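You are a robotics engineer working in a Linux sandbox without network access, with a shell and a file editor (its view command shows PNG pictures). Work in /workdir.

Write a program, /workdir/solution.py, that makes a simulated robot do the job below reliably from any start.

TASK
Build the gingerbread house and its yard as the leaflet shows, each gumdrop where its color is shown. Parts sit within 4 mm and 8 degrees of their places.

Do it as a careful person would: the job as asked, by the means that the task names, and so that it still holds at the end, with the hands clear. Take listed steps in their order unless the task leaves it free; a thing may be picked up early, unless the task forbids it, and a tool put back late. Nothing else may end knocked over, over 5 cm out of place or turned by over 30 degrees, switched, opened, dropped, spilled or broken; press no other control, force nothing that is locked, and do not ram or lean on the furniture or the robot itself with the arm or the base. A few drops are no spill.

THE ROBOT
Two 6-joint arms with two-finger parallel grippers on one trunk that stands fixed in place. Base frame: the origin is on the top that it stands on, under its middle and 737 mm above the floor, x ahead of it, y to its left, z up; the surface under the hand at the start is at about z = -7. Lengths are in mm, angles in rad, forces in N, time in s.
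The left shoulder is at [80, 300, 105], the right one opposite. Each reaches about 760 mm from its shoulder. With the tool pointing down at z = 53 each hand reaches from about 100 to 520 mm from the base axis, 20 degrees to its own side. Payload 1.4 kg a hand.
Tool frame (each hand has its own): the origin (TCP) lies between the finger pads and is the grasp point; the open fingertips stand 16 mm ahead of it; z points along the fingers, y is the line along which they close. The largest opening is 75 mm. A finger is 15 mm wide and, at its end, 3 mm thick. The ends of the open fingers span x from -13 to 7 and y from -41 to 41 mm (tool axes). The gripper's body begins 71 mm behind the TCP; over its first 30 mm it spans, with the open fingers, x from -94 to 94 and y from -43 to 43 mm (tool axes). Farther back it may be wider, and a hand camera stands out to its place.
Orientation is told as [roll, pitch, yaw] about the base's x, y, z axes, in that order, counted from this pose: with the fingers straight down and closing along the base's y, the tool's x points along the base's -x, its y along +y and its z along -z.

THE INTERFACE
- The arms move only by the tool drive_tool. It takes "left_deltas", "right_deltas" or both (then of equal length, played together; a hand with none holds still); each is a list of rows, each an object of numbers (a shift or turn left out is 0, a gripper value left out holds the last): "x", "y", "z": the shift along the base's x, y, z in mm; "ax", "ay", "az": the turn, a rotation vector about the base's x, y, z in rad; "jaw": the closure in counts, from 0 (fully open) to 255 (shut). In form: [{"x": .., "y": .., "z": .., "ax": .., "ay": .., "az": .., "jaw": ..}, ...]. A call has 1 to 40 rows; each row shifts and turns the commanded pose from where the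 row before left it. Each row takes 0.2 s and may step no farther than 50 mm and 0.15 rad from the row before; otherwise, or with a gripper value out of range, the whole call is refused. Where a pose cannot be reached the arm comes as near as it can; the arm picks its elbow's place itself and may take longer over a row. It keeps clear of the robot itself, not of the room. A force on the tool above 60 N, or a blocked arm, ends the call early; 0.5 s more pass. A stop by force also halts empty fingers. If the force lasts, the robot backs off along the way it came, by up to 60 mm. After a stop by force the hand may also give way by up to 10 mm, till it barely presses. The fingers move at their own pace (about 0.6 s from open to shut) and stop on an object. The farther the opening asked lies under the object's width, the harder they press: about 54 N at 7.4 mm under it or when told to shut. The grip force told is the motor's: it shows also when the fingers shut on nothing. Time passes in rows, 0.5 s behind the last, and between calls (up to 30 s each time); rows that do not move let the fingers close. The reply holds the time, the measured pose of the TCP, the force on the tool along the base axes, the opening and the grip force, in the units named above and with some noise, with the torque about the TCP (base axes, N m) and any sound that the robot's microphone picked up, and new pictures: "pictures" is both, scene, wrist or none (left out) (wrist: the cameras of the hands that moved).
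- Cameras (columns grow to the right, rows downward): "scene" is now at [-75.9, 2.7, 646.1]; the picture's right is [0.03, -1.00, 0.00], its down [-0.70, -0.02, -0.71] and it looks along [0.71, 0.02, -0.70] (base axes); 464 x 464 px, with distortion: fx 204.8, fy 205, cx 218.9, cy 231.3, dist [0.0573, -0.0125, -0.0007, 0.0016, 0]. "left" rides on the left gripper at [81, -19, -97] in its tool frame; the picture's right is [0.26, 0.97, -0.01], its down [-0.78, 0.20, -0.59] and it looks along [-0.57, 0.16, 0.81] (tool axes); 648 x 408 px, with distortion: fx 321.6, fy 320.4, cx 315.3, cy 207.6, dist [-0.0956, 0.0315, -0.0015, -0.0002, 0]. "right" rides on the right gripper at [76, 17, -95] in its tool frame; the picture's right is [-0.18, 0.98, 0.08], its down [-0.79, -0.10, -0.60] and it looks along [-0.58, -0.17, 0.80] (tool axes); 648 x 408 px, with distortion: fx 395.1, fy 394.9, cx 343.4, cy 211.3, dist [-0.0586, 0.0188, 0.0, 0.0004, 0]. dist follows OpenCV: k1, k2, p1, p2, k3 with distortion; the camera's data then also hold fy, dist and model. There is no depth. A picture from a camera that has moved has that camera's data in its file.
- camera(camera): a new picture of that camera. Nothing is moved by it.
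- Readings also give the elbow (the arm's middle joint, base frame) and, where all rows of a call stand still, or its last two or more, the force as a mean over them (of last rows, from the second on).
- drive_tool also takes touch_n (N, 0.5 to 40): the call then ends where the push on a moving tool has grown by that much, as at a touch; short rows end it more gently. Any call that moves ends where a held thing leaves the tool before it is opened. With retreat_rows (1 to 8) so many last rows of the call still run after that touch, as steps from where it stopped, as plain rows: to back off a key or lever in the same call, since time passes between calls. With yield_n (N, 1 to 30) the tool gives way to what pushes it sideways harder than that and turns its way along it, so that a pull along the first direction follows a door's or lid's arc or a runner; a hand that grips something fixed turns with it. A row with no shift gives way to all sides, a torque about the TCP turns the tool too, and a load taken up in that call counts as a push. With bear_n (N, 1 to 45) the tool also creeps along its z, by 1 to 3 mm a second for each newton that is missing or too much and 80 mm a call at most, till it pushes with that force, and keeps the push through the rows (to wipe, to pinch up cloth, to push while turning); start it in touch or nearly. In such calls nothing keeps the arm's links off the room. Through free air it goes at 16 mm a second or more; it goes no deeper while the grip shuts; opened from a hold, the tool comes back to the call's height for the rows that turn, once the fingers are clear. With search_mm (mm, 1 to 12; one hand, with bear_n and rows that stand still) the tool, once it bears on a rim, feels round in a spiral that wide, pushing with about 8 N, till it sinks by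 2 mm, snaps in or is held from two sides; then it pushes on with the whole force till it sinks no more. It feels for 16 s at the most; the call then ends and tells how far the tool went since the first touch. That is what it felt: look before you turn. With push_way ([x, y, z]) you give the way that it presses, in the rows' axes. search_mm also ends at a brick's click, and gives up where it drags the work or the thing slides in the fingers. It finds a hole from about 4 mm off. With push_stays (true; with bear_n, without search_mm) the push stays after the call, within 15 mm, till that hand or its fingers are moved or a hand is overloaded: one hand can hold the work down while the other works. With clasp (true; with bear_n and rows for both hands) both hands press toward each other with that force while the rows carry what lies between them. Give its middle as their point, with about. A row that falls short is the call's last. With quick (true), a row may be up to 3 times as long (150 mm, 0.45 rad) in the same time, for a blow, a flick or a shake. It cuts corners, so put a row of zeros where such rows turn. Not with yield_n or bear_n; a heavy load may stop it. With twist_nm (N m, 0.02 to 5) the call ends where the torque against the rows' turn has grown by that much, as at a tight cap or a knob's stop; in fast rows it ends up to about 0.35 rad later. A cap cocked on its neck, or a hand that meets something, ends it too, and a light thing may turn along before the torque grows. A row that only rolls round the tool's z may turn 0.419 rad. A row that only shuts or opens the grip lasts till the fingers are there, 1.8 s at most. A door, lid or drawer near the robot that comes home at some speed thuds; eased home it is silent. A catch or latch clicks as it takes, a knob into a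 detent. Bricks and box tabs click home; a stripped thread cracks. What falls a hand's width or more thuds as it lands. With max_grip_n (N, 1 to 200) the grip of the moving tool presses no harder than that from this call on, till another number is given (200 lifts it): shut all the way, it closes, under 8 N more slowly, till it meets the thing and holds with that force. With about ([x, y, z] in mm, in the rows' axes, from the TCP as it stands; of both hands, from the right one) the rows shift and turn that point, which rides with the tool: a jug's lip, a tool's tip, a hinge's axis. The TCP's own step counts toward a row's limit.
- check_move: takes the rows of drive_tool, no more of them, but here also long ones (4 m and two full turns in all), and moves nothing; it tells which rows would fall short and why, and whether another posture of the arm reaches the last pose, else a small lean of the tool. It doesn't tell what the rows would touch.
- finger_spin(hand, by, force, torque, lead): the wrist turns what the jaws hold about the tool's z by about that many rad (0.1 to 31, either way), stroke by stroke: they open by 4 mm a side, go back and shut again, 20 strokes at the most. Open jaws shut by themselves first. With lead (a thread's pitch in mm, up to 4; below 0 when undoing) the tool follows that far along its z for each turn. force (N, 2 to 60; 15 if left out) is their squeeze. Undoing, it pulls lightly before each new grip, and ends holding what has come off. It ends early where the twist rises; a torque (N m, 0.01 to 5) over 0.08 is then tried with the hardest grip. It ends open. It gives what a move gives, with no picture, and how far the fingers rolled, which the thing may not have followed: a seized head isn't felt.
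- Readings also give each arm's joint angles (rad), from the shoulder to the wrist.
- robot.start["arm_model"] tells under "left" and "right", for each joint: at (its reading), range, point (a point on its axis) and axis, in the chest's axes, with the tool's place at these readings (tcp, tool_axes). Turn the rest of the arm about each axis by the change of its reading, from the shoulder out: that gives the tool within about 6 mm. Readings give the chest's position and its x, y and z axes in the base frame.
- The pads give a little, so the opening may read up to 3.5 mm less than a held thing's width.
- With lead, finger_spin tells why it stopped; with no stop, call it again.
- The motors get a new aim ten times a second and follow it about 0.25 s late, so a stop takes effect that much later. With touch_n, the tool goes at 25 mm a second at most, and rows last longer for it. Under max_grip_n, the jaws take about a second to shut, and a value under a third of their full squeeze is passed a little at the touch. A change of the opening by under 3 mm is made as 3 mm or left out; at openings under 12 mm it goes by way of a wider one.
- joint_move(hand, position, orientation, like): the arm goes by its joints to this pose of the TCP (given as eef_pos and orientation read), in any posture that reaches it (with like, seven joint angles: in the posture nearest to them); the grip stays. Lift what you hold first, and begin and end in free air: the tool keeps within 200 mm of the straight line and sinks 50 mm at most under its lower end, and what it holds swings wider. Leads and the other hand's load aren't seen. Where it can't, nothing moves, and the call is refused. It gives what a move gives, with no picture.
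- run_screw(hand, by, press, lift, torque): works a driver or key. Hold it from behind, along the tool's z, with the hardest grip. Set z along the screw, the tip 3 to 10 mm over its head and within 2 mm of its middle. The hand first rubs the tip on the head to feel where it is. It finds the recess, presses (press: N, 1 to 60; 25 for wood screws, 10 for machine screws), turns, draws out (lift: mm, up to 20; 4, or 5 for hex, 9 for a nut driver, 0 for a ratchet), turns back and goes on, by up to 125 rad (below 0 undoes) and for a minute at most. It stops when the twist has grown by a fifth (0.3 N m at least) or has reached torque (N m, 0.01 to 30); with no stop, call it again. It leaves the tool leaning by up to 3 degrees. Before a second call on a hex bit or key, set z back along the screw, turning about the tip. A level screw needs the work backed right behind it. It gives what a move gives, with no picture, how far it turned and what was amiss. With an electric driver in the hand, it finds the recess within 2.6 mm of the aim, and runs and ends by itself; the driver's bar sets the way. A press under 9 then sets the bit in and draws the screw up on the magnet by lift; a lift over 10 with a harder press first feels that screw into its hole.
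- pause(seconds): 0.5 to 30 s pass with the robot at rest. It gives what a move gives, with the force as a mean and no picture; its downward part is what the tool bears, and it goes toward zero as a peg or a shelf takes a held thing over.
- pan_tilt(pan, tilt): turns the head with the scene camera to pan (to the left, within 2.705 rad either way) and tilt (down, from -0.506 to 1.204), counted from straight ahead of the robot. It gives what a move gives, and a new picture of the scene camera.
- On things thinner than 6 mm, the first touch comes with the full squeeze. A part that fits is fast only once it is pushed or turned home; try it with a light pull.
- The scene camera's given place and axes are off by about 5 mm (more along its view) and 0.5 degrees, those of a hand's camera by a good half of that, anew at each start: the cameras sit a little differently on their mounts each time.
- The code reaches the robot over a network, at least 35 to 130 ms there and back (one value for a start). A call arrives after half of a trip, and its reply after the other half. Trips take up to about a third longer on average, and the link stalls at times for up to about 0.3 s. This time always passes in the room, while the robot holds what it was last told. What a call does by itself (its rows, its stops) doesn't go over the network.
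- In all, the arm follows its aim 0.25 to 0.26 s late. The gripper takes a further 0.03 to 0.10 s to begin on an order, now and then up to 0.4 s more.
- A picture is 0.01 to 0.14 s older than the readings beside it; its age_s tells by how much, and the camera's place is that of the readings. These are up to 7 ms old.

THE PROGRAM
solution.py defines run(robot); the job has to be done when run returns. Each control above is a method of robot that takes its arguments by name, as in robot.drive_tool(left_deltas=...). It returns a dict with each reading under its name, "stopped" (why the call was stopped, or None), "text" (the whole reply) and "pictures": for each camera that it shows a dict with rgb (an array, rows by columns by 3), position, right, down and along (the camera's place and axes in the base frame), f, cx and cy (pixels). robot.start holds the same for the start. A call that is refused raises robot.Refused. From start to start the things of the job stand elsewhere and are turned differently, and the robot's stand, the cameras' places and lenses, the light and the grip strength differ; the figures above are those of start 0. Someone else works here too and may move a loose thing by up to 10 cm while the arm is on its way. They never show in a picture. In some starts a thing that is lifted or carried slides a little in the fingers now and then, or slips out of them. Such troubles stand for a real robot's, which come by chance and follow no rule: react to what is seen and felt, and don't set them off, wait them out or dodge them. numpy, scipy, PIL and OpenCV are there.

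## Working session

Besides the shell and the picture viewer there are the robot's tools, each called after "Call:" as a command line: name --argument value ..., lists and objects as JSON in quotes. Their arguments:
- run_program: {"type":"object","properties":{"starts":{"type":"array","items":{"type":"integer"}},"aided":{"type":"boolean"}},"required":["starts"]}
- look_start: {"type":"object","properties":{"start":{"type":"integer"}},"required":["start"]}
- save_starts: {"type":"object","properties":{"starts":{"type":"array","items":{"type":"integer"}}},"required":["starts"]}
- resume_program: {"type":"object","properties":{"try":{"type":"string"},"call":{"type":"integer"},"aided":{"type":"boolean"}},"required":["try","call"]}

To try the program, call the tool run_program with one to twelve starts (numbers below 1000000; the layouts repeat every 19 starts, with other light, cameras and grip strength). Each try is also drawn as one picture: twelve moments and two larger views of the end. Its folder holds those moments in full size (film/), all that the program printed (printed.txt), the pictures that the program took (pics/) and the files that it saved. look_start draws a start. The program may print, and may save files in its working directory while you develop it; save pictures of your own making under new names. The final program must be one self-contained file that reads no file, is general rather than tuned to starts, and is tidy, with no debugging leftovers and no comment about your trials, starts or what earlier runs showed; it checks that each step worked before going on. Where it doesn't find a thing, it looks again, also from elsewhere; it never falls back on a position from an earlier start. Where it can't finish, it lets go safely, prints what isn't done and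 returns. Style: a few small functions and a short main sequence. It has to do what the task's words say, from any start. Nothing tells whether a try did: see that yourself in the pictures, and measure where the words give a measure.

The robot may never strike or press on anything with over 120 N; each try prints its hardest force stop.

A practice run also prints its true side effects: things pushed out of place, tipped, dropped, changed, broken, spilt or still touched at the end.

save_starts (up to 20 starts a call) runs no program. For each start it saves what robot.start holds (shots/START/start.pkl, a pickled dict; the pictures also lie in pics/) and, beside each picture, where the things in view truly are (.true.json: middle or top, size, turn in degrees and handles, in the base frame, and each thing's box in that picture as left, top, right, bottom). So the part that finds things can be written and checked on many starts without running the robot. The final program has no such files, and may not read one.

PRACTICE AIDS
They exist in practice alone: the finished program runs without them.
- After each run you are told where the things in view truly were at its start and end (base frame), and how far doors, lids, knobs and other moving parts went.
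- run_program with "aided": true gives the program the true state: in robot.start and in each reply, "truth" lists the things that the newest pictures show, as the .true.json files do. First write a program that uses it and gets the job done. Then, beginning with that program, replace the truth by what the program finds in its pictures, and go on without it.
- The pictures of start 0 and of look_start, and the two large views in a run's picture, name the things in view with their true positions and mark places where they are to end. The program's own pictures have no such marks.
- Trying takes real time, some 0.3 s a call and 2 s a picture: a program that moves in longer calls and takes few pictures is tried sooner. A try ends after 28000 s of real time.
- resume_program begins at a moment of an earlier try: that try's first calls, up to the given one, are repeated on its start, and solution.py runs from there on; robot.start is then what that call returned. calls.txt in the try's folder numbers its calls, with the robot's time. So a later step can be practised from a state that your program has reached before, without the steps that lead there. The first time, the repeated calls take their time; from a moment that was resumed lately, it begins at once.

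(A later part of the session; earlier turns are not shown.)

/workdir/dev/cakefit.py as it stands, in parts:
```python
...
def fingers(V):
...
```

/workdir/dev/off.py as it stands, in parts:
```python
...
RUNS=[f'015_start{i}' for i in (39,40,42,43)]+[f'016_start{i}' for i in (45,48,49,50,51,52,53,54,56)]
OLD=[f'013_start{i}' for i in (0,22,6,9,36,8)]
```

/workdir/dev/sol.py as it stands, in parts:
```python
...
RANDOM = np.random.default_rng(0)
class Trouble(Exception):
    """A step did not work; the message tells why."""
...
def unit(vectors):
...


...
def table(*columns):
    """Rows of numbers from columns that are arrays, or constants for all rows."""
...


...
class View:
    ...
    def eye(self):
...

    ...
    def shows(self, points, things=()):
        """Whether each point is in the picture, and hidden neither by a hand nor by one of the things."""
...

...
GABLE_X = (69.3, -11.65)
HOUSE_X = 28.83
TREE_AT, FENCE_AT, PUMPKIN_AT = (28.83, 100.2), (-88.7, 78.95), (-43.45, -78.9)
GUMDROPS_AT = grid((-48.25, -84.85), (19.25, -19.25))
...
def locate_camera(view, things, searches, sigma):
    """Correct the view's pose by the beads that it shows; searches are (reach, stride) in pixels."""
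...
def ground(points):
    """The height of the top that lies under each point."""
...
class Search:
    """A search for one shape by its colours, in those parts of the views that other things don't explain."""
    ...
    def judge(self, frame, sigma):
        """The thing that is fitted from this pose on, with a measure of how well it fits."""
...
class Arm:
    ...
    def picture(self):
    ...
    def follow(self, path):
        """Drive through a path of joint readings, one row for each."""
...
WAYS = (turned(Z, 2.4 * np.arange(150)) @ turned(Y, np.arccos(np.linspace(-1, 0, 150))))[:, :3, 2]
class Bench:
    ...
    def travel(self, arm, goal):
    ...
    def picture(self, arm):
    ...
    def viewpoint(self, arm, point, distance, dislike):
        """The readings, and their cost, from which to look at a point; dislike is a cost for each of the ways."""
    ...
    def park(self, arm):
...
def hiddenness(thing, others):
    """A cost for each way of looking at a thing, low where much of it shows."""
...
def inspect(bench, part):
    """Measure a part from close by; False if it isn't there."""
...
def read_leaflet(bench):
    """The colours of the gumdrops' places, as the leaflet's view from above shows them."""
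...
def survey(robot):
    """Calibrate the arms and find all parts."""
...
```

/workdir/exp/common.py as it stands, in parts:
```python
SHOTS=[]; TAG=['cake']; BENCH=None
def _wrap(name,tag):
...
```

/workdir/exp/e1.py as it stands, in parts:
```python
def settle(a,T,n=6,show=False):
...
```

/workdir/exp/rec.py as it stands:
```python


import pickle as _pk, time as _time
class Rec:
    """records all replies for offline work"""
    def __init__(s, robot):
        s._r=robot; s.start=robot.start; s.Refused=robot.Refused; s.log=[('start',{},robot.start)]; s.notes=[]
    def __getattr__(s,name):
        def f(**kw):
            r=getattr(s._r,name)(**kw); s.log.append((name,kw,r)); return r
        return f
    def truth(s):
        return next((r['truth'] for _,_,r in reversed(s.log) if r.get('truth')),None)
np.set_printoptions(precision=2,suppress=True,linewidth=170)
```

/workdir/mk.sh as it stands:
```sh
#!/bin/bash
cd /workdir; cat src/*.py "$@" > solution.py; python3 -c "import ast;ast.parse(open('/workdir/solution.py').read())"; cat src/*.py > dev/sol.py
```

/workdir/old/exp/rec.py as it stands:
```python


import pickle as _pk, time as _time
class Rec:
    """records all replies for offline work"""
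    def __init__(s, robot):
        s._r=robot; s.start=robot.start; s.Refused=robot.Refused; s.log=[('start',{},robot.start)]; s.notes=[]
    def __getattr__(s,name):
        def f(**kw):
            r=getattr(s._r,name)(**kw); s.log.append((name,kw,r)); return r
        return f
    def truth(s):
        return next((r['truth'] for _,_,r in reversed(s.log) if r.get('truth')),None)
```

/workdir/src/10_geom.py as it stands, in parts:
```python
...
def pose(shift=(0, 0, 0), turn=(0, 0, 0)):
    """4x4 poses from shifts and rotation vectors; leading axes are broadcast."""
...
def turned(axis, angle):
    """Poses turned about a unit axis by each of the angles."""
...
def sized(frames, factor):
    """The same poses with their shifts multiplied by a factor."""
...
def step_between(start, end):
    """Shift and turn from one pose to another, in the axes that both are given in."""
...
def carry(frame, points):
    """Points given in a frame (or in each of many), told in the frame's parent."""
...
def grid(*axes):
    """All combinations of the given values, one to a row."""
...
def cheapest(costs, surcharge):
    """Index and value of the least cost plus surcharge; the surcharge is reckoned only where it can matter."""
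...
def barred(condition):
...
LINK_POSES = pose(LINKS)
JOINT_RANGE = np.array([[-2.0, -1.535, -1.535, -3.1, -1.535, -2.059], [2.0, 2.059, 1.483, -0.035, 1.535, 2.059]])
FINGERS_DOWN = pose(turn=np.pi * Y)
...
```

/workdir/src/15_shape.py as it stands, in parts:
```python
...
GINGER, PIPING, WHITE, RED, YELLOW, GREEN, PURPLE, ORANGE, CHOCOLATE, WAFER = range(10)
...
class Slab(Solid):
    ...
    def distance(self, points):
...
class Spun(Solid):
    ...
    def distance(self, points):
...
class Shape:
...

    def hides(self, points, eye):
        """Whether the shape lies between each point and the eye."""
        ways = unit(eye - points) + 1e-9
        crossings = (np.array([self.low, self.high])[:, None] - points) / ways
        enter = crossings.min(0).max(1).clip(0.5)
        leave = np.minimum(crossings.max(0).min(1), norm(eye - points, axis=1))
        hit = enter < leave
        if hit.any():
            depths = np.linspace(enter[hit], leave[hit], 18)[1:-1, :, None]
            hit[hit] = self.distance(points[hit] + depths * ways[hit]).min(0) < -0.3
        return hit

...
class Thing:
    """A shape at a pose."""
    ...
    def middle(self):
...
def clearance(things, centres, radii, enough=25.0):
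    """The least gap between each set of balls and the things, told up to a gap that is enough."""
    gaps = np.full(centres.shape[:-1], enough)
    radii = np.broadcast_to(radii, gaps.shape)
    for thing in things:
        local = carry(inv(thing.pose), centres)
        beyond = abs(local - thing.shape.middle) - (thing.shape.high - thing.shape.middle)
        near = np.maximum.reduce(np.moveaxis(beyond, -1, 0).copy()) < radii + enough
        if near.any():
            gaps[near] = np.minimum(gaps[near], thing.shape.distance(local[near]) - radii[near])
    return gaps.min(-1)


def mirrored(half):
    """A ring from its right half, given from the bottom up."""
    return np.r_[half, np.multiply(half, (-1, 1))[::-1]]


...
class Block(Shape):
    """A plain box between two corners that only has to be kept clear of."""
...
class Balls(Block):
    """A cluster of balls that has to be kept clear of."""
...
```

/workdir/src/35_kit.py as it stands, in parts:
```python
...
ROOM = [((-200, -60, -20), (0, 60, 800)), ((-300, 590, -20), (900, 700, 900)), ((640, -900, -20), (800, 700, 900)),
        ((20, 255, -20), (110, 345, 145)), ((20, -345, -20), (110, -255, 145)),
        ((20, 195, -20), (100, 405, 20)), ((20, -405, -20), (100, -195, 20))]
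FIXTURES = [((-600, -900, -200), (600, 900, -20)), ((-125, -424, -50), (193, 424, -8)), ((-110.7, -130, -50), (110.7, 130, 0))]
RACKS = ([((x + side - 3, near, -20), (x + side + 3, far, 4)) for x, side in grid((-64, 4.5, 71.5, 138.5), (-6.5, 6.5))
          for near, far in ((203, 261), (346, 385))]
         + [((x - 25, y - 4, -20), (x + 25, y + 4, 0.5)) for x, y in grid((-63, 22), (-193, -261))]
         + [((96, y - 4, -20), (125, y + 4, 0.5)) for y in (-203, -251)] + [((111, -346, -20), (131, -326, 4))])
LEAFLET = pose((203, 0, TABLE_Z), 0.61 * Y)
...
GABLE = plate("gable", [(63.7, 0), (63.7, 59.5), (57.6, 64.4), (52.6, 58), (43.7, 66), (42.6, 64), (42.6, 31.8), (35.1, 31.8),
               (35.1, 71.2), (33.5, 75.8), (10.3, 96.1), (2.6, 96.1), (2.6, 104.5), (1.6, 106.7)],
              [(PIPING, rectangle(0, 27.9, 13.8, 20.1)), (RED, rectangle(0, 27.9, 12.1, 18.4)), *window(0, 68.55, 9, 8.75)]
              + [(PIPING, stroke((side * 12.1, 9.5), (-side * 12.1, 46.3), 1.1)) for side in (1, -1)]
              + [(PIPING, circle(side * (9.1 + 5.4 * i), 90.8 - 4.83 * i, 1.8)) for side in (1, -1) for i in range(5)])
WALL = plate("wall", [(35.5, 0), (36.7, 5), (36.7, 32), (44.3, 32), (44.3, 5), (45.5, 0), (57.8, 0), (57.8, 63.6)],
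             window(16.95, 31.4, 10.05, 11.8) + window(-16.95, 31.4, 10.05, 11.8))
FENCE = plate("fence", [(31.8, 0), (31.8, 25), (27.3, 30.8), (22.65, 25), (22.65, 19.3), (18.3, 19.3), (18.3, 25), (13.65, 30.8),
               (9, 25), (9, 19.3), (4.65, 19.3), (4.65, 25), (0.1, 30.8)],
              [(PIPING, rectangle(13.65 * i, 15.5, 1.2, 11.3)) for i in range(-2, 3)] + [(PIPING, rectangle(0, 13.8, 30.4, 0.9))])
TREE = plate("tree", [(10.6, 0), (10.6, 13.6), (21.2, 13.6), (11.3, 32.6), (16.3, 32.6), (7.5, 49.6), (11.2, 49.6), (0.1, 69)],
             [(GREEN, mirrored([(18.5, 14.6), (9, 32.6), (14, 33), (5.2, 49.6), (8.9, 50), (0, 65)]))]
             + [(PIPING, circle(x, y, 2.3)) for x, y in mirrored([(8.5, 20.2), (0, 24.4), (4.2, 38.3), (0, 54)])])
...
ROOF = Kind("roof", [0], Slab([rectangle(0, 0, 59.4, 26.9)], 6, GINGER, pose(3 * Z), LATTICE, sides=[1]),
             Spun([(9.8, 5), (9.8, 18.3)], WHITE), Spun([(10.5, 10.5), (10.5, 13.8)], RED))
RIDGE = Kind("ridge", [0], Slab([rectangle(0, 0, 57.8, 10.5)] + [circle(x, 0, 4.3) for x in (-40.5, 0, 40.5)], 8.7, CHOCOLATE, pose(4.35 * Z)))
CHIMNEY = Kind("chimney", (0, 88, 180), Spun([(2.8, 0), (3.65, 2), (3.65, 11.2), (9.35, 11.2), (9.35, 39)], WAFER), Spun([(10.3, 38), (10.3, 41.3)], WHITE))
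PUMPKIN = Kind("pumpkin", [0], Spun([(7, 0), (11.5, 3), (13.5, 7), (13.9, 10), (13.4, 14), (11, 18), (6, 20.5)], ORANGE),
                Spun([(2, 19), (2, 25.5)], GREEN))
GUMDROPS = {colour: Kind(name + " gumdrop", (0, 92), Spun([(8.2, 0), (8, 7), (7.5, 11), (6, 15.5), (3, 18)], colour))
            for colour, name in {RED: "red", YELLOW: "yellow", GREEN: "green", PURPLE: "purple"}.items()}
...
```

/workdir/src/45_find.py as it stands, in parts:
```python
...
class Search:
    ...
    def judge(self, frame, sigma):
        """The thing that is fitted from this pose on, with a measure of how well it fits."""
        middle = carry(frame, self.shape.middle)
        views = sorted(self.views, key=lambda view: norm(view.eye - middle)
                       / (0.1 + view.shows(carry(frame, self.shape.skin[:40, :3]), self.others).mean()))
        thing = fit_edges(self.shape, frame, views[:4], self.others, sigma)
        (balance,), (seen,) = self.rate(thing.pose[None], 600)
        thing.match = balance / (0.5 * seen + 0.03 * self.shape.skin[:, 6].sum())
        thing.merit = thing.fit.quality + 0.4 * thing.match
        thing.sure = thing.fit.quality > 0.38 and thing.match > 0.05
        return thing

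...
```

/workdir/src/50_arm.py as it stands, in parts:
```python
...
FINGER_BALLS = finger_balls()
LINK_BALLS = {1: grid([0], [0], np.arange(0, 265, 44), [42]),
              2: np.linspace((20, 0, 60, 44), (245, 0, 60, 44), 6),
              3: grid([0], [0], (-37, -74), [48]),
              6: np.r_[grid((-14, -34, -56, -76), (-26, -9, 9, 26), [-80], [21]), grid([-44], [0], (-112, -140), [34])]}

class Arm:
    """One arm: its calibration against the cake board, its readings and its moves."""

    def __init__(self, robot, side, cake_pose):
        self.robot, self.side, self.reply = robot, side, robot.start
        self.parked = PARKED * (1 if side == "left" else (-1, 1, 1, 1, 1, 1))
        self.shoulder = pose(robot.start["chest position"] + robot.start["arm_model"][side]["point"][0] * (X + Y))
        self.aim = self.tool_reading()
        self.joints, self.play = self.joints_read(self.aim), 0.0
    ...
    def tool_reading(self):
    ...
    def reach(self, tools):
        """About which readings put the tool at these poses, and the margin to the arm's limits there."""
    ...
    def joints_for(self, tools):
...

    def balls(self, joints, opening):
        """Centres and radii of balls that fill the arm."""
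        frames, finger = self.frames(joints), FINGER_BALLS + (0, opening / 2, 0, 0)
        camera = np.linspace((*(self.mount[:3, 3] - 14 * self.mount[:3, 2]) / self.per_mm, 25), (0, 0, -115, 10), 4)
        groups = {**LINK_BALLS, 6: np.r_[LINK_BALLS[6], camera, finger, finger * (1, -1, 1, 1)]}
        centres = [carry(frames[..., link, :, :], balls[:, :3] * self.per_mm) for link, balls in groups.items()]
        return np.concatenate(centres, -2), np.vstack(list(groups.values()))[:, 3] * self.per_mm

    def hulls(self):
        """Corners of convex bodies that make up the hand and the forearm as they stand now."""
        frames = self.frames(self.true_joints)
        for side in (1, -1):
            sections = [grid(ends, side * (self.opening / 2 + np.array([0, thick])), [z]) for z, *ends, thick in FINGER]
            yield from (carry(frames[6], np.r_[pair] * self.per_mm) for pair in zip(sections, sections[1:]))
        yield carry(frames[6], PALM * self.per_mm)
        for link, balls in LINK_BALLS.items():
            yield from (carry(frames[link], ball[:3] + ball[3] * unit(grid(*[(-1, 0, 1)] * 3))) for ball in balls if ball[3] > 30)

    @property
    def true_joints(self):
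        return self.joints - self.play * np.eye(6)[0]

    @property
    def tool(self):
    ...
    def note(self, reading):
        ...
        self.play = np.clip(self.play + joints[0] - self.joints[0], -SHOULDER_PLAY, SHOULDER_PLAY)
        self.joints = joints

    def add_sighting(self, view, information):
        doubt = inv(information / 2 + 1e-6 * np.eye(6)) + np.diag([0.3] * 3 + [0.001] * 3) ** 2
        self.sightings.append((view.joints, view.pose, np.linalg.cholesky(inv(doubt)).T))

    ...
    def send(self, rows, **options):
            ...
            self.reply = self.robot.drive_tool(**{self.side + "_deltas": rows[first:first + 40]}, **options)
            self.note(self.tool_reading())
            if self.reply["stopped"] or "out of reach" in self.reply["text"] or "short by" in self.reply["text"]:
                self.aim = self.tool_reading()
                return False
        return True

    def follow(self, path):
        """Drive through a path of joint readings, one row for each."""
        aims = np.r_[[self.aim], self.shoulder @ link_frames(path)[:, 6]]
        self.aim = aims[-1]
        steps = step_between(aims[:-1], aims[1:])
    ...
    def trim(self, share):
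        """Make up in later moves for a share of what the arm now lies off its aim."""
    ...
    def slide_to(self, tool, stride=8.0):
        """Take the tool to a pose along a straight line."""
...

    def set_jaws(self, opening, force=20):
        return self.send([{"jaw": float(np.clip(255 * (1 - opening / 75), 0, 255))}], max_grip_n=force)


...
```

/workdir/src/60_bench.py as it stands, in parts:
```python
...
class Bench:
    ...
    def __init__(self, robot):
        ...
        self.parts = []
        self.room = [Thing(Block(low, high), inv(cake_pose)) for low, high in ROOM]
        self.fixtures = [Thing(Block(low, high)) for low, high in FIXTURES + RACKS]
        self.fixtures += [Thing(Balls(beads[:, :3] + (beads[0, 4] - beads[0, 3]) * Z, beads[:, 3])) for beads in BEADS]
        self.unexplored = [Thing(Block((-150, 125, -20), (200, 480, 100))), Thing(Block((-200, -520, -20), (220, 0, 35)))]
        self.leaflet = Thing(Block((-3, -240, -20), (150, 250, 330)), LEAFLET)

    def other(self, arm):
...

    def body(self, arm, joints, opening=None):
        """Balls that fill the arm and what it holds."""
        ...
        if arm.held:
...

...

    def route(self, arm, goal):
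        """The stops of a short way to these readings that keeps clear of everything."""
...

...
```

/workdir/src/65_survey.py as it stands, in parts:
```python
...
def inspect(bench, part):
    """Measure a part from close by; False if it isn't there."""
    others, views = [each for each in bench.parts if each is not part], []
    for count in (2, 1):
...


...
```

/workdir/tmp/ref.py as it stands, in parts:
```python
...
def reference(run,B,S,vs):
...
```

View /workdir/runs/017_start56/room.png

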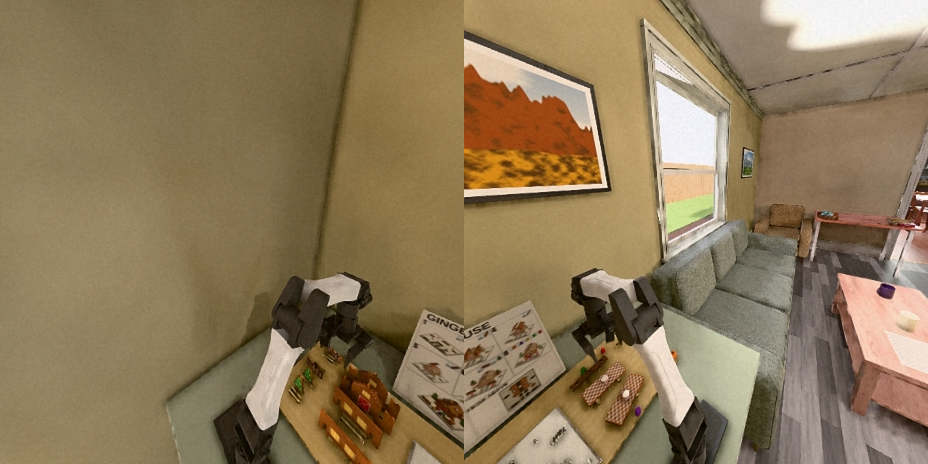

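```bash
cd /workdir && python3 - <<'EOF'
def sub(f,a,b):
    s=open(f).read(); assert a in s,(f,a); open(f,'w').write(s.replace(a,b))
s=open('src/35_kit.py').read(); a=s.index("ROOM = "); b=s.index("FIXTURES = ")
open('src/35_kit.py','w').write(s[:a]+'''ROBOT_BODY = [((-200, -60, -20), (0, 60, 800)), ((20, 245, -20), (125, 355, 145)), ((20, -355, -20), (125, -245, 145)),
              ((20, 195, -20), (100, 405, 20)), ((20, -405, -20), (100, -195, 20))]
ROOM_WALLS = [((-700, 540, -20), (900, 700, 900)), ((350, -900, -20), (800, 700, 900))]
'''+s[b:])
sub('src/60_bench.py','''        self.room = [Thing(Block(low, high), inv(cake_pose)) for low, high in ROOM]
        self.fixtures = [Thing(Block(low, high)) for low, high in FIXTURES + RACKS]
''','''        self.fixtures = [Thing(Block(low, high)) for low, high in FIXTURES + RACKS + ROOM_WALLS]
        self.fixtures += [Thing(Block(low, high), inv(cake_pose)) for low, high in ROBOT_BODY]
        self.fixtures += [Thing(Block((-3, -240, -20), (150, 250, 330)), LEAFLET)]
''')
sub('src/60_bench.py','''        self.leaflet = Thing(Block((-3, -240, -20), (150, 250, 330)), LEAFLET)
''','')
s=open('src/60_bench.py').read(); a=s.index("    def body("); b=s.index("    def route(")
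open('src/60_bench.py','w').write(s[:a]+'''    def others(self, part):
        return [each for each in self.parts if each is not part]

    def scenery(self, part):
        """All that stands still while a part is moved."""
        return self.fixtures + self.unexplored + self.others(part)

    def gaps(self, arm, joints):
        """How near the arm comes to anything, itself included, at each of these readings."""
        centres, radii = arm.body(joints)
        things = self.scenery(arm.held) + [self.other(arm).as_thing()]
        return np.minimum(clearance(things, centres[..., 3:, :], radii[3:]), gap_to_itself(centres, radii))

'''+s[b:])
sub('src/10_geom.py',"[[-2.0, -1.535, -1.535, -3.1, -1.535, -2.059], [2.0,","[[-1.7, -1.535, -1.535, -3.1, -1.535, -2.059], [1.7,")
s=open('src/50_arm.py').read(); a=s.index("    def balls("); b=s.index("    def hulls(")
open('src/50_arm.py','w').write(s[:a]+'''    def balls(self, joints, opening):
        """Centres and radii of balls that fill the arm."""
        frames = self.frames(joints)
        camera = np.linspace((*(self.mount[:3, 3] - 14 * self.mount[:3, 2]) / self.per_mm, 25), (0, 0, -115, 10), 4)
        groups = [(frames[..., link, :, :], balls) for link, balls in (*LINK_BALLS.items(), (6, camera))]
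        for side in (1, -1):
            pad = frames[..., 6, :, :] @ pose(np.multiply.outer(side * self.per_mm * opening / 2, Y))
            groups.append((pad, FINGER_BALLS * (1, side, 1, 1)))
        return (np.concatenate([carry(frame, balls[:, :3] * self.per_mm) for frame, balls in groups], -2),
                np.concatenate([balls[:, 3] * self.per_mm for _, balls in groups]))

    def body(self, joints):
        """Balls that fill the arm and what it holds."""
        centres, radii = self.balls(joints, self.opening)
        if self.held:
            load = carry(self.frames(joints)[..., 6, :, :] @ self.grip, self.held.shape.skin[:150, :3])
            return np.concatenate([centres, load], -2), np.pad(radii, (0, load.shape[-2]), constant_values=2)
        return centres, radii

    def as_thing(self):
        return Thing(Balls(*self.balls(self.joints, self.opening)))

'''+s[b:])
sub('src/50_arm.py','''class Arm:
''','''def gap_to_itself(centres, radii):
    """The least gap between the balls of an arm's hand and those of its upper arm."""
    return (norm(centres[..., 15:37, None, :] - centres[..., None, :7, :], axis=-1) - radii[15:37, None] - radii[:7]).min((-1, -2))


class Arm:
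''')
sub('src/50_arm.py','''        self.joints = joints

''','''        self.joints = joints
        if self.held:
            self.held.pose = self.tool @ self.grip

''')
sub('src/50_arm.py','''            self.note(self.tool_reading())
            if self.reply["stopped"] or "out of reach" in self.reply["text"] or "short by" in self.reply["text"]:
                self.aim = self.tool_reading()
                return False
''','''            self.note(self.tool_reading())
            stopped = self.reply["stopped"] or "out of reach" in self.reply["text"] or "short by" in self.reply["text"]
            if stopped:
                self.aim = self.tool_reading()
            if self.held and self.opening < 2:
                part, self.held = self.held, None
                raise Trouble(f"the {part.shape.name} slipped out of the fingers")
            if stopped:
                return False
''')
sub('src/50_arm.py','''    def set_jaws(''','''    def settle(self, tool, tolerance=0.4):
        """Slide to a pose, and make up for the joints' softness till the readings agree with it."""
        for _ in range(6):
            if not self.slide_to(tool):
                raise Trouble(f"the {self.side} hand was stopped")
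            miss = norm(step_between(self.tool, tool) * (1, 1, 1, 40, 40, 40))
            if miss < tolerance:
                return
            if miss > 8:
                break
            self.trim(0.7)
        if miss > 2:
            raise Trouble(f"the {self.side} hand doesn't get to its place")

    def set_jaws(''')
s=open('src/15_shape.py').read(); a=s.index("    gaps = np.full(centres.shape[:-1], enough)"); b=s.index("def mirrored")
open('src/15_shape.py','w').write(s[:a]+'''    sets = centres.reshape((-1,) + centres.shape[-2:])
    radii, gaps = np.broadcast_to(radii, sets.shape[1]), np.full(len(sets), float(enough))
    middles = sets.mean(0)
    reaches = norm(sets - middles, axis=2).max(0) + radii + enough
    for thing in things:
        balls = np.flatnonzero(thing.shape.beyond(carry(inv(thing.pose), middles)) < reaches)
        local = carry(inv(thing.pose), sets[:, balls].reshape(-1, 3)).reshape(len(sets), -1, 3)
        rows, columns = np.nonzero(thing.shape.beyond(local) < radii[balls] + gaps[:, None].clip(0))
        if len(rows):
            np.minimum.at(gaps, rows, thing.shape.distance(local[rows, columns]) - radii[balls[columns]])
    return gaps.reshape(centres.shape[:-2])


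'''+s[b:])
sub('src/15_shape.py','''    def hides(self, points, eye):
        """Whether the shape''','''    def beyond(self, points):
        """How far points lie outside the shape's box, at least."""
        return np.maximum.reduce([abs(points[..., i] - self.middle[i]) - (self.high[i] - self.middle[i]) for i in range(3)])

    def hides(self, points, eye):
        """Whether the shape''')
sub('src/45_find.py',"thing.sure = thing.fit.quality > 0.38 and thing.match > 0.05","thing.sure = thing.fit.quality + 0.2 * thing.match > 0.42 and thing.match > 0.05")
sub('src/65_survey.py',"[each for each in bench.parts if each is not part]","bench.others(part)")
EOF
cat > src/70_plan.py <<'EOF'
# ---------------------------------------------------------------- planning how to hold a part

# Points of a finger's pad in the tool's frame, and a cost for holding a part so near the pad's rim.
PADS = np.array([(-3, 0, 5, 0), (-2, 0, 9, 0.1), (-1.5, 0, 12, 0.3), (-1.5, 0, 14, 0.7), (2.5, 0, 13.5, 0.8), (-6.5, 0, 13.5, 0.8)])
BACKED_OFF = pose(-40 * Z)


class Holds:
    """All the ways in which the fingers can hold one kind of part.

    A pinch is: its point, the way across the part (degrees about z, from x), the width there,
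    how much wider the fingers may open, and a cost. The entry is the depth of the part's seat."""

    def __init__(self, symmetry, force, entry, pinches):
        self.symmetries, self.force, self.entry = turned(Z, np.arange(symmetry) * 2 * np.pi / symmetry), force, entry
        flips = (-90, 90) if symmetry == 2 else [90]
        pinch, pad, flip, tilt = np.int32(grid(range(len(pinches)), range(len(PADS)), flips, range(-180, 180, 10))).T
        pinches, pads = np.array(pinches, float)[pinch], PADS[pad]
        turns = turned(Z, np.radians(pinches[:, 3] + flip)) @ turned(Y, np.radians(tilt)) @ FINGERS_DOWN
        self.tools = pose(pinches[:, :3]) @ turns @ pose(-pads[:, :3])
        self.widths, self.openings, self.costs = pinches[:, 4], pinches[:, 4] + pinches[:, 5], pinches[:, 6] + pads[:, 3]


def faces(*points):
    return [(0, y, z, 0, 6, 11, y / 60) for y, z in points]


HOLDS = {GABLE: Holds(2, 20, 8, faces((0, 88), (20, 76), (53, 50)) + [(0, 53.15, 46, 90, 21.1, 4, 3)]),
         WALL: Holds(2, 20, 42, faces((0, 56), (15, 56)) + [(0, 51.05, 22, 90, 13.5, 4, 3)]),
         FENCE: Holds(2, 20, 8, faces((0, 20), (13.65, 20)) + [(0, 0, 18, 90, 63.6, 8, 3)]),
         TREE: Holds(2, 20, 8, faces((0, 52), (0, 42)) + [(0, 0, 33, 90, 32.6, 10, 3)]),
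         ROOF: Holds(2, 20, 7, [(0, 0, 13, across, 19.6, 10, 0) for across in range(0, 180, 15)]),
         RIDGE: Holds(2, 15, 11, [(x, 0, 6, 90, 21, 10, x / 60) for x in (0, 20)]),
         CHIMNEY: Holds(24, 6, 12, [(0, 0, z, 0, 18.7, 11, 0) for z in (24, 30)]),
         PUMPKIN: Holds(24, 4.5, 5, [(0, 0, 10.5, 0, 27.5, 10, 0)]),
         **dict.fromkeys(GUMDROPS.values(), Holds(24, 4.5, 5, [(0, 0, 10, 0, 16, 10, 0)]))}


class Site:
    """What it costs one arm to take hold of a part, or to let go of it, at one pose."""

    def __init__(self, bench, arm, part, frame):
        self.arm, self.holds, self.things = arm, HOLDS[part.shape], bench.scenery(part)
        self.frames, lifts = frame @ self.holds.symmetries, pose(np.outer(np.arange(30, 121, 10), Z))
        self.lift = lifts[clearance(self.things, carry(lifts @ frame, part.shape.skin[:300, :3]), 0, 10).argmax()]
        self.things.append(Thing(part.shape, frame))
        tools = self.frames @ self.holds.tools[:, None]
        self.costs, downward = np.full(tools.shape[:2], np.inf), tools[..., 2, 2] < -0.25
        margins = arm.reach(self.passages(tools[downward]))[1].min(1)
        self.costs[downward] = barred(margins < 0.04) + 0.03 / margins.clip(0.04) + 1 + tools[downward][:, 2, 2]
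        self.checked = np.isinf(self.costs)

    def passages(self, tools):
        """The poses that the hand passes on its way in and out."""
        return np.stack([tools, tools @ sized(BACKED_OFF, 0.4), tools @ BACKED_OFF, sized(self.lift, 0.4) @ tools, self.lift @ tools], 1)

    def full_costs(self, rows):
        """The least cost of each of these holds, with what it adds that things stand near."""
        which, turns = np.nonzero(~self.checked[rows])
        if len(which):
            joints = self.arm.joints_for(self.passages(self.frames[turns] @ self.holds.tools[rows[which]]))
            centres, radii = self.arm.balls(joints, self.holds.openings[rows[which], None])
            gaps = np.minimum(clearance(self.things[:-1], centres[..., 3:, :], 1.25 * radii[3:], 8).min(1),
                              clearance(self.things[-1:], centres[:, :3], radii, 8).min(1) * 2)
            gaps = np.minimum(gaps, gap_to_itself(centres, radii).min(1) - 15)
            self.costs[rows[which], turns] += barred(gaps < 0.3) + 1.2 / gaps.clip(0.3) - 0.15
            self.checked[rows] = True
        return self.costs[rows].min(1)


def plan_leg(start, end):
    """The best hold for taking a part from one site to another, or None."""
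    holds = start.holds
    rough = start.costs.min(1) + end.costs.min(1)
    best, cost = cheapest(holds.costs + rough, lambda rows: start.full_costs(rows) + end.full_costs(rows) - rough[rows])
    if best is None:
        return None
    turn = holds.symmetries[start.costs[best].argmin()]
    return SimpleNamespace(arm=start.arm, hold=turn @ holds.tools[best], width=holds.widths[best], opening=holds.openings[best],
                           end=end.frames[end.costs[best].argmin()] @ inv(turn), lifts=(start.lift, end.lift), cost=cost)


EOF
cat > src/75_goals.py <<'EOF'
def places(colours):
    """Each kind of part with the pose that it is to get, in the leaflet's order."""
    def at(x, y, z=0.0):
        return pose((x, y, z))

    sides = (1, -1)
    return ([(GABLE, at(x, 0)) for x in GABLE_X]
            + [(WALL, at(HOUSE_X, side * 38.85) @ turned(Z, np.pi / 2)) for side in sides[::-1]]
            + [(ROOF, at(HOUSE_X, side * 32.6, 76) @ turned(X, side * np.radians(-42))) for side in sides]
            + [(RIDGE, at(HOUSE_X, 0, 96.1)), (CHIMNEY, at(HOUSE_X, 0, 93.6))]
            + [(kind, at(x, side * y)) for kind, (x, y) in ((FENCE, FENCE_AT), (TREE, TREE_AT)) for side in sides]
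            + [(PUMPKIN, at(*PUMPKIN_AT))] + [(GUMDROPS[colour], at(*spot)) for colour, spot in zip(colours, GUMDROPS_AT)])


EOF
cat > tmp/t12.py <<'EOF'
import sys; sys.path[:0]=['dev','tmp']
from ref import *
for run in sys.argv[1:] or RUNS+OLD:
    B,S,V=load(run); B.parts=reference(run,B,S,None); B.unexplored=[]; left=list(B.parts); out=[]; t0=time.time()
    for kind,goal in places((RED,GREEN,YELLOW,PURPLE)):
        p=min((x for x in left if x.shape is kind),key=lambda x:x.middle[0]); left.remove(p)
        sites=[(Site(B,a,p,p.pose),Site(B,a,p,goal)) for a in B.arms]
        L=[l for l in (plan_leg(*s) for s in sites) if l]
        if L:
            l=min(L,key=lambda l:l.cost); ang=lambda f:np.degrees(np.arccos(-f[2,2]))
            out.append(f"{kind.name[:3]}{l.arm.side[0].upper()}{l.cost:.1f}")
        else: out.append(f"**{kind.name}{'(lying)'*(tilt(p)>60)}"+''.join('+-'[int(np.isinf(x.full_costs(np.arange(len(x.costs))).min()))] for s in sites for x in s))
        p.pose=goal
    print(run[4:],f'{time.time()-t0:.0f}s',*out,flush=True)
EOF
./mk.sh; OMP_NUM_THREADS=1 python3 tmp/t12.py
```

```text
start39 7s gabL0.4 gabL0.4 walL0.5 walL0.3 rooL1.0 rooR0.7 ridR2.3 chiR0.3 fenL0.6 fenL0.6 treL0.2 treL3.4 pumR0.9 redR1.2 greR1.1 yelR1.0 purR1.0
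start40 6s gabL0.5 gabL0.5 walR0.7 walL0.4 rooL1.4 rooR0.7 ridR2.3 chiR0.3 fenL0.6 fenL0.6 treL0.3 treL6.3 pumR0.6 redR1.9 greR1.1 yelR1.0 purR1.0Traceback (most recent call last):
  File "/workdir/tmp/t12.py", line 12, in <module>
    else: out.append(f"**{kind.name}{'(lying)'*(tilt(p)>60)}"+''.join('+-'[int(np.isinf(x.full_costs(np.arange(len(x.costs))).min()))] for s in sites for x in s))
                                     ~~~~~~~~~^^~~~~~~~~~~~
TypeError: can't multiply sequence by non-int of type 'numpy.bool'
```

```bash
cd /workdir && sed -i "s/(tilt(p)>60)/int(tilt(p)>60)/" tmp/t12.py && OMP_NUM_THREADS=1 python3 tmp/t12.py
```

```text
start39 6s gabL0.4 gabL0.4 walL0.5 walL0.3 rooL1.0 rooR0.7 ridR2.3 chiR0.3 fenL0.6 fenL0.6 treL0.2 treL3.4 pumR0.9 redR1.2 greR1.1 yelR1.0 purR1.0
start40 6s gabL0.5 gabL0.5 walR0.7 walL0.4 rooL1.4 rooR0.7 ridR2.3 chiR0.3 fenL0.6 fenL0.6 treL0.3 treL6.3 pumR0.6 redR1.9 greR1.1 yelR1.0 purR1.0
start42 7s gabL0.4 gabL0.5 walL0.4 walL0.3 rooL1.2 rooR0.8 **ridge-+++ chiR0.4 fenL0.7 fenL0.6 treL0.2 treL3.4 pumR1.3 redR1.8 greR1.2 yelR1.2 purR1.1
start43 8s gabL0.5 gabL0.5 walR0.7 walL0.4 rooR1.4 rooR0.8 **ridge-+++ chiR0.3 fenL0.7 fenL0.8 treL0.2 treL4.3 pumR0.6 redR2.2 **green gumdrop(lying)-+++ yelR1.4 purR1.2
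start45 7s gabL0.5 gabL0.6 walR0.7 walL0.5 rooL1.4 rooR0.8 ridR2.5 chiR0.4 fenL0.5 fenL0.6 treL0.3 treL4.2 pumR0.6 redR1.2 **green gumdrop(lying)-+++ yelR1.1 purR1.0
start48 8s gabL0.5 gabL0.8 walL0.8 walL0.4 rooL1.2 rooR0.7 ridR2.2 chiR0.3 fenL0.7 fenL0.8 treL0.3 treL3.4 pumR0.8 redR1.5 greR1.1 **yellow gumdrop(lying)++++ purR1.0
start49 8s gabL0.9 gabL1.6 walL0.5 walL0.4 rooL1.1 rooR0.8 ridR4.8 chiR0.4 fenL0.7 fenL0.7 treL0.3 treL3.4 pumR0.9 redL1.3 greR1.3 yelR1.2 purR1.1
start50 9s gabL0.4 gabL0.4 walL0.4 walL0.3 rooL1.2 rooR0.8 ridR3.7 chiR0.3 fenL0.5 fenL0.7 treL0.2 treL3.4 **pumpkin-+-+ redR1.8 greR1.5 yelR1.1 purR1.1
start51 8s gabL0.4 gabL0.3 walL0.4 walL0.3 rooL1.2 rooR0.8 **ridge-+++ chiR0.3 fenL0.6 fenL0.6 treL0.2 treL3.4 pumR1.1 redR1.2 greR1.2 yelR1.1 purR1.2
start52 8s gabL0.4 gabL0.6 walL0.7 walL0.3 rooL1.4 rooR0.7 ridR2.7 chiR0.3 fenL0.5 fenL0.7 treL0.2 treL3.4 pumR0.9 redR1.1 greR1.1 yelR1.0 purR1.3
start53 9s gabL0.3 gabL0.3 walL0.5 walL0.3 rooL1.3 rooR0.8 ridR2.7 chiR0.3 fenL0.6 fenL0.7 treL0.2 treL3.4 pumR0.8 **red gumdrop(lying)-+++ greR1.2 **yellow gumdrop(lying)-+-+ purR1.1
start54 6s gabL0.4 gabL0.3 walL0.8 walL0.3 rooL1.3 rooR0.8 ridR2.8 chiR0.4 fenL0.5 fenL0.6 treL0.2 treL4.2 pumR3.1 redR3.5 greR1.1 yelR1.1 purR1.0
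start56 7s gabL0.5 gabL0.5 walR0.7 walL0.5 rooR1.4 rooR0.8 ridR3.1 chiR0.3 fenL0.7 fenL0.8 treL0.3 treR3.2 pumR0.6 redR1.2 greR1.2 yelR1.0 purR1.0
start0 10s gabL0.4 gabL0.8 walL0.3 walL0.3 rooL1.1 rooR0.9 **ridge--+- chiR0.4 fenL0.6 fenL1.0 treL0.2 treL3.4 pumR1.0 **red gumdrop-+++ greR1.2 **yellow gumdrop(lying)-+++ purR1.1
start22 8s gabR0.5 gabL0.8 walR0.3 walR0.4 rooR1.6 rooR0.7 ridR2.0 chiR0.3 fenL0.6 fenL1.0 treL0.4 treR0.9 pumR0.6 redR1.1 **green gumdrop(lying)-+-+ yelR1.0 purR1.0
start6 9s gabL0.4 gabL0.4 walR0.7 walL0.4 rooL1.4 rooR0.8 ridR2.9 chiR0.4 fenL0.8 fenL0.8 treL0.3 treL3.6 pumR0.7 **red gumdrop(lying)-+++ greR1.2 yelR1.1 purR1.1
start9 8s gabL1.1 **gable-+-+ walL0.5 walL0.4 rooL1.1 rooR0.8 ridR5.3 chiR0.5 fenL0.9 fenL1.4 treL0.3 treL3.4 pumR1.0 redR1.7 **green gumdrop(lying)++++ yelR1.2 purR1.2
start36 8s gabL0.4 gabL0.4 walR0.7 walL0.3 rooL1.4 rooR0.8 ridR4.8 chiR0.5 fenL0.8 fenL1.2 treL0.2 treL3.6 pumR0.9 redR1.7 greR1.2 yelR1.1 purR1.1
start8 7s gabL0.3 gabL0.3 walL0.5 walL0.3 rooL1.4 rooR0.7 ridR2.7 chiR0.3 fenL0.6 fenL0.7 treL0.2 treL7.0 pumR1.5 redR1.2 greR1.1 yelR1.1 purR1.0
```

```bash
cd /workdir && cat >> src/70_plan.py <<'EOF'
def stages(bench, part, count=600):
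    """Poses in which the part can stand on a free, level spot beside the cake board; the freest come first."""
    spots = RANDOM.uniform((-200, -400, 0), (180, 400, 0), (count, 3))
    frames = pose(spots + np.outer(ground(spots), Z)) @ turned(Z, RANDOM.uniform(0, 2 * np.pi, count))
    under = ground(carry(frames, grid(*zip(part.shape.low - 12, part.shape.high + 12))))
    gaps = clearance(bench.scenery(part)[2:], carry(frames, part.shape.skin[:150, :3]), 0, 40)
    usable = (np.ptp(under, axis=1) == 0) & (gaps > 12)
    return frames[usable][np.argsort((abs(spots[:, 1]) / 10 - gaps + RANDOM.uniform(0, 30, count))[usable])]


def plan_move(bench, part, goal):
    """The next leg of a part's way: to its goal or, where that is awkward, to a spot where it can be taken anew."""
    def sites(frame):
        return [Site(bench, arm, part, frame) for arm in bench.arms]

    def best_leg(starts, ends):
        return min(map(plan_leg, starts, ends), key=lambda leg: leg.cost)

    starts, ends = sites(part.pose), sites(goal)
    best = best_leg(starts, ends)
    least, lean = best.cost - 1, np.eye(4)
    if part.shape in GUMDROPS.values() and part.pose[2, 2] < 0.5:
        lean = pose(3 * Z, 0.35 * Y)
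    for tried, stage in enumerate(stages(bench, part)[:60]):
        if least < 1.5 + 0.25 * tried:
            break
        middles = sites(stage)
        second = best_leg(middles, ends)
        if second.cost < least:
            first = best_leg(starts, sites(stage @ lean) if lean[2, 3] else middles)
            if first.cost + second.cost < least:
                best, least = first, first.cost + second.cost
    if np.isinf(least):
        raise Trouble(f"no hand can take the {part.shape.name} to its place")
    return best


EOF
python3 - <<'EOF'
def sub(f,a,b):
    s=open(f).read(); assert a in s,(f,a); open(f,'w').write(s.replace(a,b))
sub('/workdir/src/70_plan.py','''to another, or None."""''','''to another; its cost is infinite if there is none."""''')
sub('/workdir/src/70_plan.py','''        return None
''','''        return SimpleNamespace(cost=cost)
''')
EOF
cat > src/80_handle.py <<'EOF'
# ---------------------------------------------------------------- taking and putting

HELD = (3, 3, 3, 0.03, 0.03, 0.03)


def take(bench, part, leg):
    """Grip a part as the leg tells, and lift it."""
    arm = leg.arm
    bench.park(bench.other(arm))
    arm.set_jaws(leg.opening)
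    bench.travel(arm, arm.joints_for(part.pose @ leg.hold @ BACKED_OFF))
    arm.settle(part.pose @ leg.hold @ sized(BACKED_OFF, 0.8), 1)
    found = Search(part.shape, [bench.picture(arm)], bench.others(part)).judge(part.pose, (1, 1, 0.4, 0.003, 0.003, 0.02))
    if not found.sure or norm(found.middle - part.middle) > 5:
        raise Trouble(f"the {part.shape.name} isn't where it was")
    part.pose = found.pose
    arm.settle(part.pose @ leg.hold @ pose(-3 * Z), 1)
    arm.settle(part.pose @ leg.hold)
    arm.set_jaws(0, HOLDS[part.shape].force)
    if not leg.width - 4 < arm.opening < leg.width + 2:
        let_go(arm, leg.opening)
        raise Trouble(f"the fingers missed the {part.shape.name}")
    arm.held, arm.grip = part, inv(leg.hold)
    arm.slide_to(leg.lifts[0] @ arm.tool, 6)


def let_go(arm, opening):
    arm.held = None
    arm.set_jaws(opening)
    arm.slide_to(arm.tool @ BACKED_OFF, 6)


def located_views(bench, arms):
    """A picture from each arm, with its pose corrected by as much of the cake board as it shows."""
    views = [bench.picture(arm) for arm in arms]
    for view in views:
        locate_camera(view, bench.parts, [(5, 1)], [1] * 3 + [0.003] * 3)
    return views


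def measure_grip(bench, arm, watchers):
    """Find how the held part sits in the fingers."""
    part = arm.held
    found = Search(part.shape, located_views(bench, watchers), bench.others(part)).judge(part.pose, HELD)
    if not found.sure:
        raise Trouble(f"can't see how the {part.shape.name} sits in the fingers")
    part.pose, arm.grip = found.pose, inv(arm.tool) @ found.pose


def post_watcher(bench, arm, end):
    """Bring the other hand's camera to where it sees the part go to its end; gives the arms that can see it."""
    watcher, part = bench.other(arm), Thing(arm.held.shape, pose(15 * Z) @ end)
    tool = end @ inv(arm.grip)
    hands = [arm.as_thing(), Thing(Balls(*arm.balls(arm.joints_for(tool), arm.opening)))]
    own_way = unit(part.middle - (tool @ arm.mount)[:3, 3])
    dislike = hiddenness(part, bench.others(arm.held) + hands) + 2 * (WAYS @ own_way) ** 2 + 2 * abs(WAYS[:, 2] + 0.65)
    bench.unexplored = hands
    try:
        bench.travel(watcher, bench.viewpoint(watcher, part.middle, 170 + 1.3 * norm(part.shape.high - part.shape.middle), dislike)[0])
        return [arm, watcher]
    except Trouble:
        return [arm]
    finally:
        bench.unexplored = []


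def lower(arm, end):
    """Lower the held part to its end, and wiggle it where it catches; True if it got there."""
    def height():
        return arm.held.pose[2, 3] - end[2, 3]

    seat, wiggles = end @ inv(arm.grip), [1.0, 2.0]
    while height() > 0.8:
        aim = max(height() - 4, -2)
        arm.slide_to(pose(aim * Z) @ seat, 3)
        if height() - aim < 1.5:
            arm.trim(0.5)
        elif height() > 0.8:
            if not wiggles:
                return False
            angles = np.linspace(0, 2 * np.pi, 9)
            arm.follow(arm.joints_for(pose(table(wiggles.pop(0) * np.c_[np.cos(angles), np.sin(angles)], aim)) @ seat))
    return True


def put(bench, arm, end, lift, opening):
    """Set the held part down at a pose, under the eyes of both cameras, and measure where it has come to rest."""
    part = arm.held
    hover = pose((HOLDS[part.shape].entry + 3) * Z) @ end
    bench.park(bench.other(arm))
    bench.travel(arm, arm.joints_for(lift @ end @ inv(arm.grip)))
    watchers = post_watcher(bench, arm, end)
    for attempt in range(8):
        measure_grip(bench, arm, watchers)
        aligned = norm(step_between(part.pose, hover)[:3]) < 1.5
        arm.settle(hover @ inv(arm.grip))
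        if aligned:
            if lower(arm, end):
                break
            arm.settle(hover @ inv(arm.grip))
    else:
        raise Trouble(f"the {part.shape.name} doesn't go into its place")
    let_go(arm, opening)
    found = Search(part.shape, located_views(bench, watchers), bench.others(part)).judge(part.pose, HELD)
    part.pose = found.pose
    return found.sure


EOF
cat > exp/log.py <<'EOF'
def _t(): return f"[{len(BENCH.arms[0].robot.log)-1}]"
_wrap('take',lambda b,p,*a:'take '+p.shape.name); _wrap('put',lambda b,a,*r:'put '+a.held.shape.name)
def fmt(s): return '('+' '.join(f'{x:.1f}' for x in s[:3])+' | '+' '.join(f'{x:.1f}' for x in np.degrees(s[3:]))+')'
_judge=Search.judge
def _j(s,frame,sigma):
    t=_judge(s,frame,sigma)
    if TAG[0].startswith(('take','put')):
        print('  ',_t(),'judge',len(s.views),fmt(step_between(frame,t.pose)),f'q{t.fit.quality:.2f} m{t.match:.2f}')
        for v in s.views: SHOTS[v.index].update(pose=v.pose,found=(t.shape.name,t.pose))
    return t
Search.judge=_j
_jaws=Arm.set_jaws
def _sj(arm,o,force=20):
    r=_jaws(arm,o,force)
    if o==0 and TAG[0].startswith('take'): print('  ',_t(),'grip',arm.opening,arm.reply[arm.side+'_grip_force'])
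    return r
Arm.set_jaws=_sj
_lower=lower
def lower(arm,end):
    f=arm.follow; out=[]
    def g(p):
        r=f(p); out.append(('W' if len(p)==9 else '')+'%.1f,%.1f,%.1f'%tuple(step_between(end,arm.held.pose)[:3])+'/%.0f'%arm.reply[arm.side+'_wrist_force'][2]); return r
    arm.follow=g
    try: return _lower(arm,end)
    finally: del arm.follow; print('  ',_t(),'lower',*out)
EOF
cat > exp/e8.py <<'EOF'
def main(robot):
    B=survey(robot); colours=read_leaflet(B); left=list(B.parts)
    for kind,goal in places(colours):
        p=min((x for x in left if x.shape is kind),key=lambda x:x.middle[0]); left.remove(p)
        for _ in range(2):
            ok=inspect(B,p); leg=plan_move(B,p,goal)
            print(_t(),kind.name,ok,p.middle,leg.arm.side,'cost %.1f'%leg.cost,'to',leg.end[:3,3])
            take(B,p,leg); ok=put(B,leg.arm,leg.end,leg.lifts[1],leg.opening)
            print('   END',ok,fmt(step_between(leg.end,p.pose)))
            if norm(leg.end[:3,3]-goal[:3,3])<1: break
    for a in B.arms: B.park(a)
EOF
./mk.sh exp/rec.py exp/common.py exp/log.py exp/e8.py; OMP_NUM_THREADS=1 python3 -c "
import sys; sys.path[:0]=['dev','tmp']
from ref import *
B,S,V=load('016_start45'); B.parts=reference('016_start45',B,S,None); B.unexplored=[]
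for kind,goal in places((RED,GREEN,YELLOW,PURPLE))[11:15:3]:
    p=next(x for x in B.parts if x.shape is kind); t0=time.time(); l=plan_move(B,p,goal); print(kind.name,l.cost,l.end[:3,3],time.time()-t0)
for i in (20,25,30,45):
    v=V(i); p=v.pose; f=locate_camera(v,B.parts,[(5,1)],[1]*3+[.003]*3); print(f.count,f.quality,step_between(p,v.pose))
"
```

```text
tree 0.6889045033786295 [  28.83 -100.2     0.  ] 0.21302008628845215Traceback (most recent call last):
  File "<string>", line 6, in <module>
    p=next(x for x in B.parts if x.shape is kind); t0=time.time(); l=plan_move(B,p,goal); print(kind.name,l.cost,l.end[:3,3],time.time()-t0)
                                                                     ~~~~~~~~~^^^^^^^^^^
  File "/workdir/dev/sol.py", line 1424, in plan_move
    raise Trouble(f"no hand can take the {part.shape.name} to its place")
sol.Trouble: no hand can take the green gumdrop to its place
```

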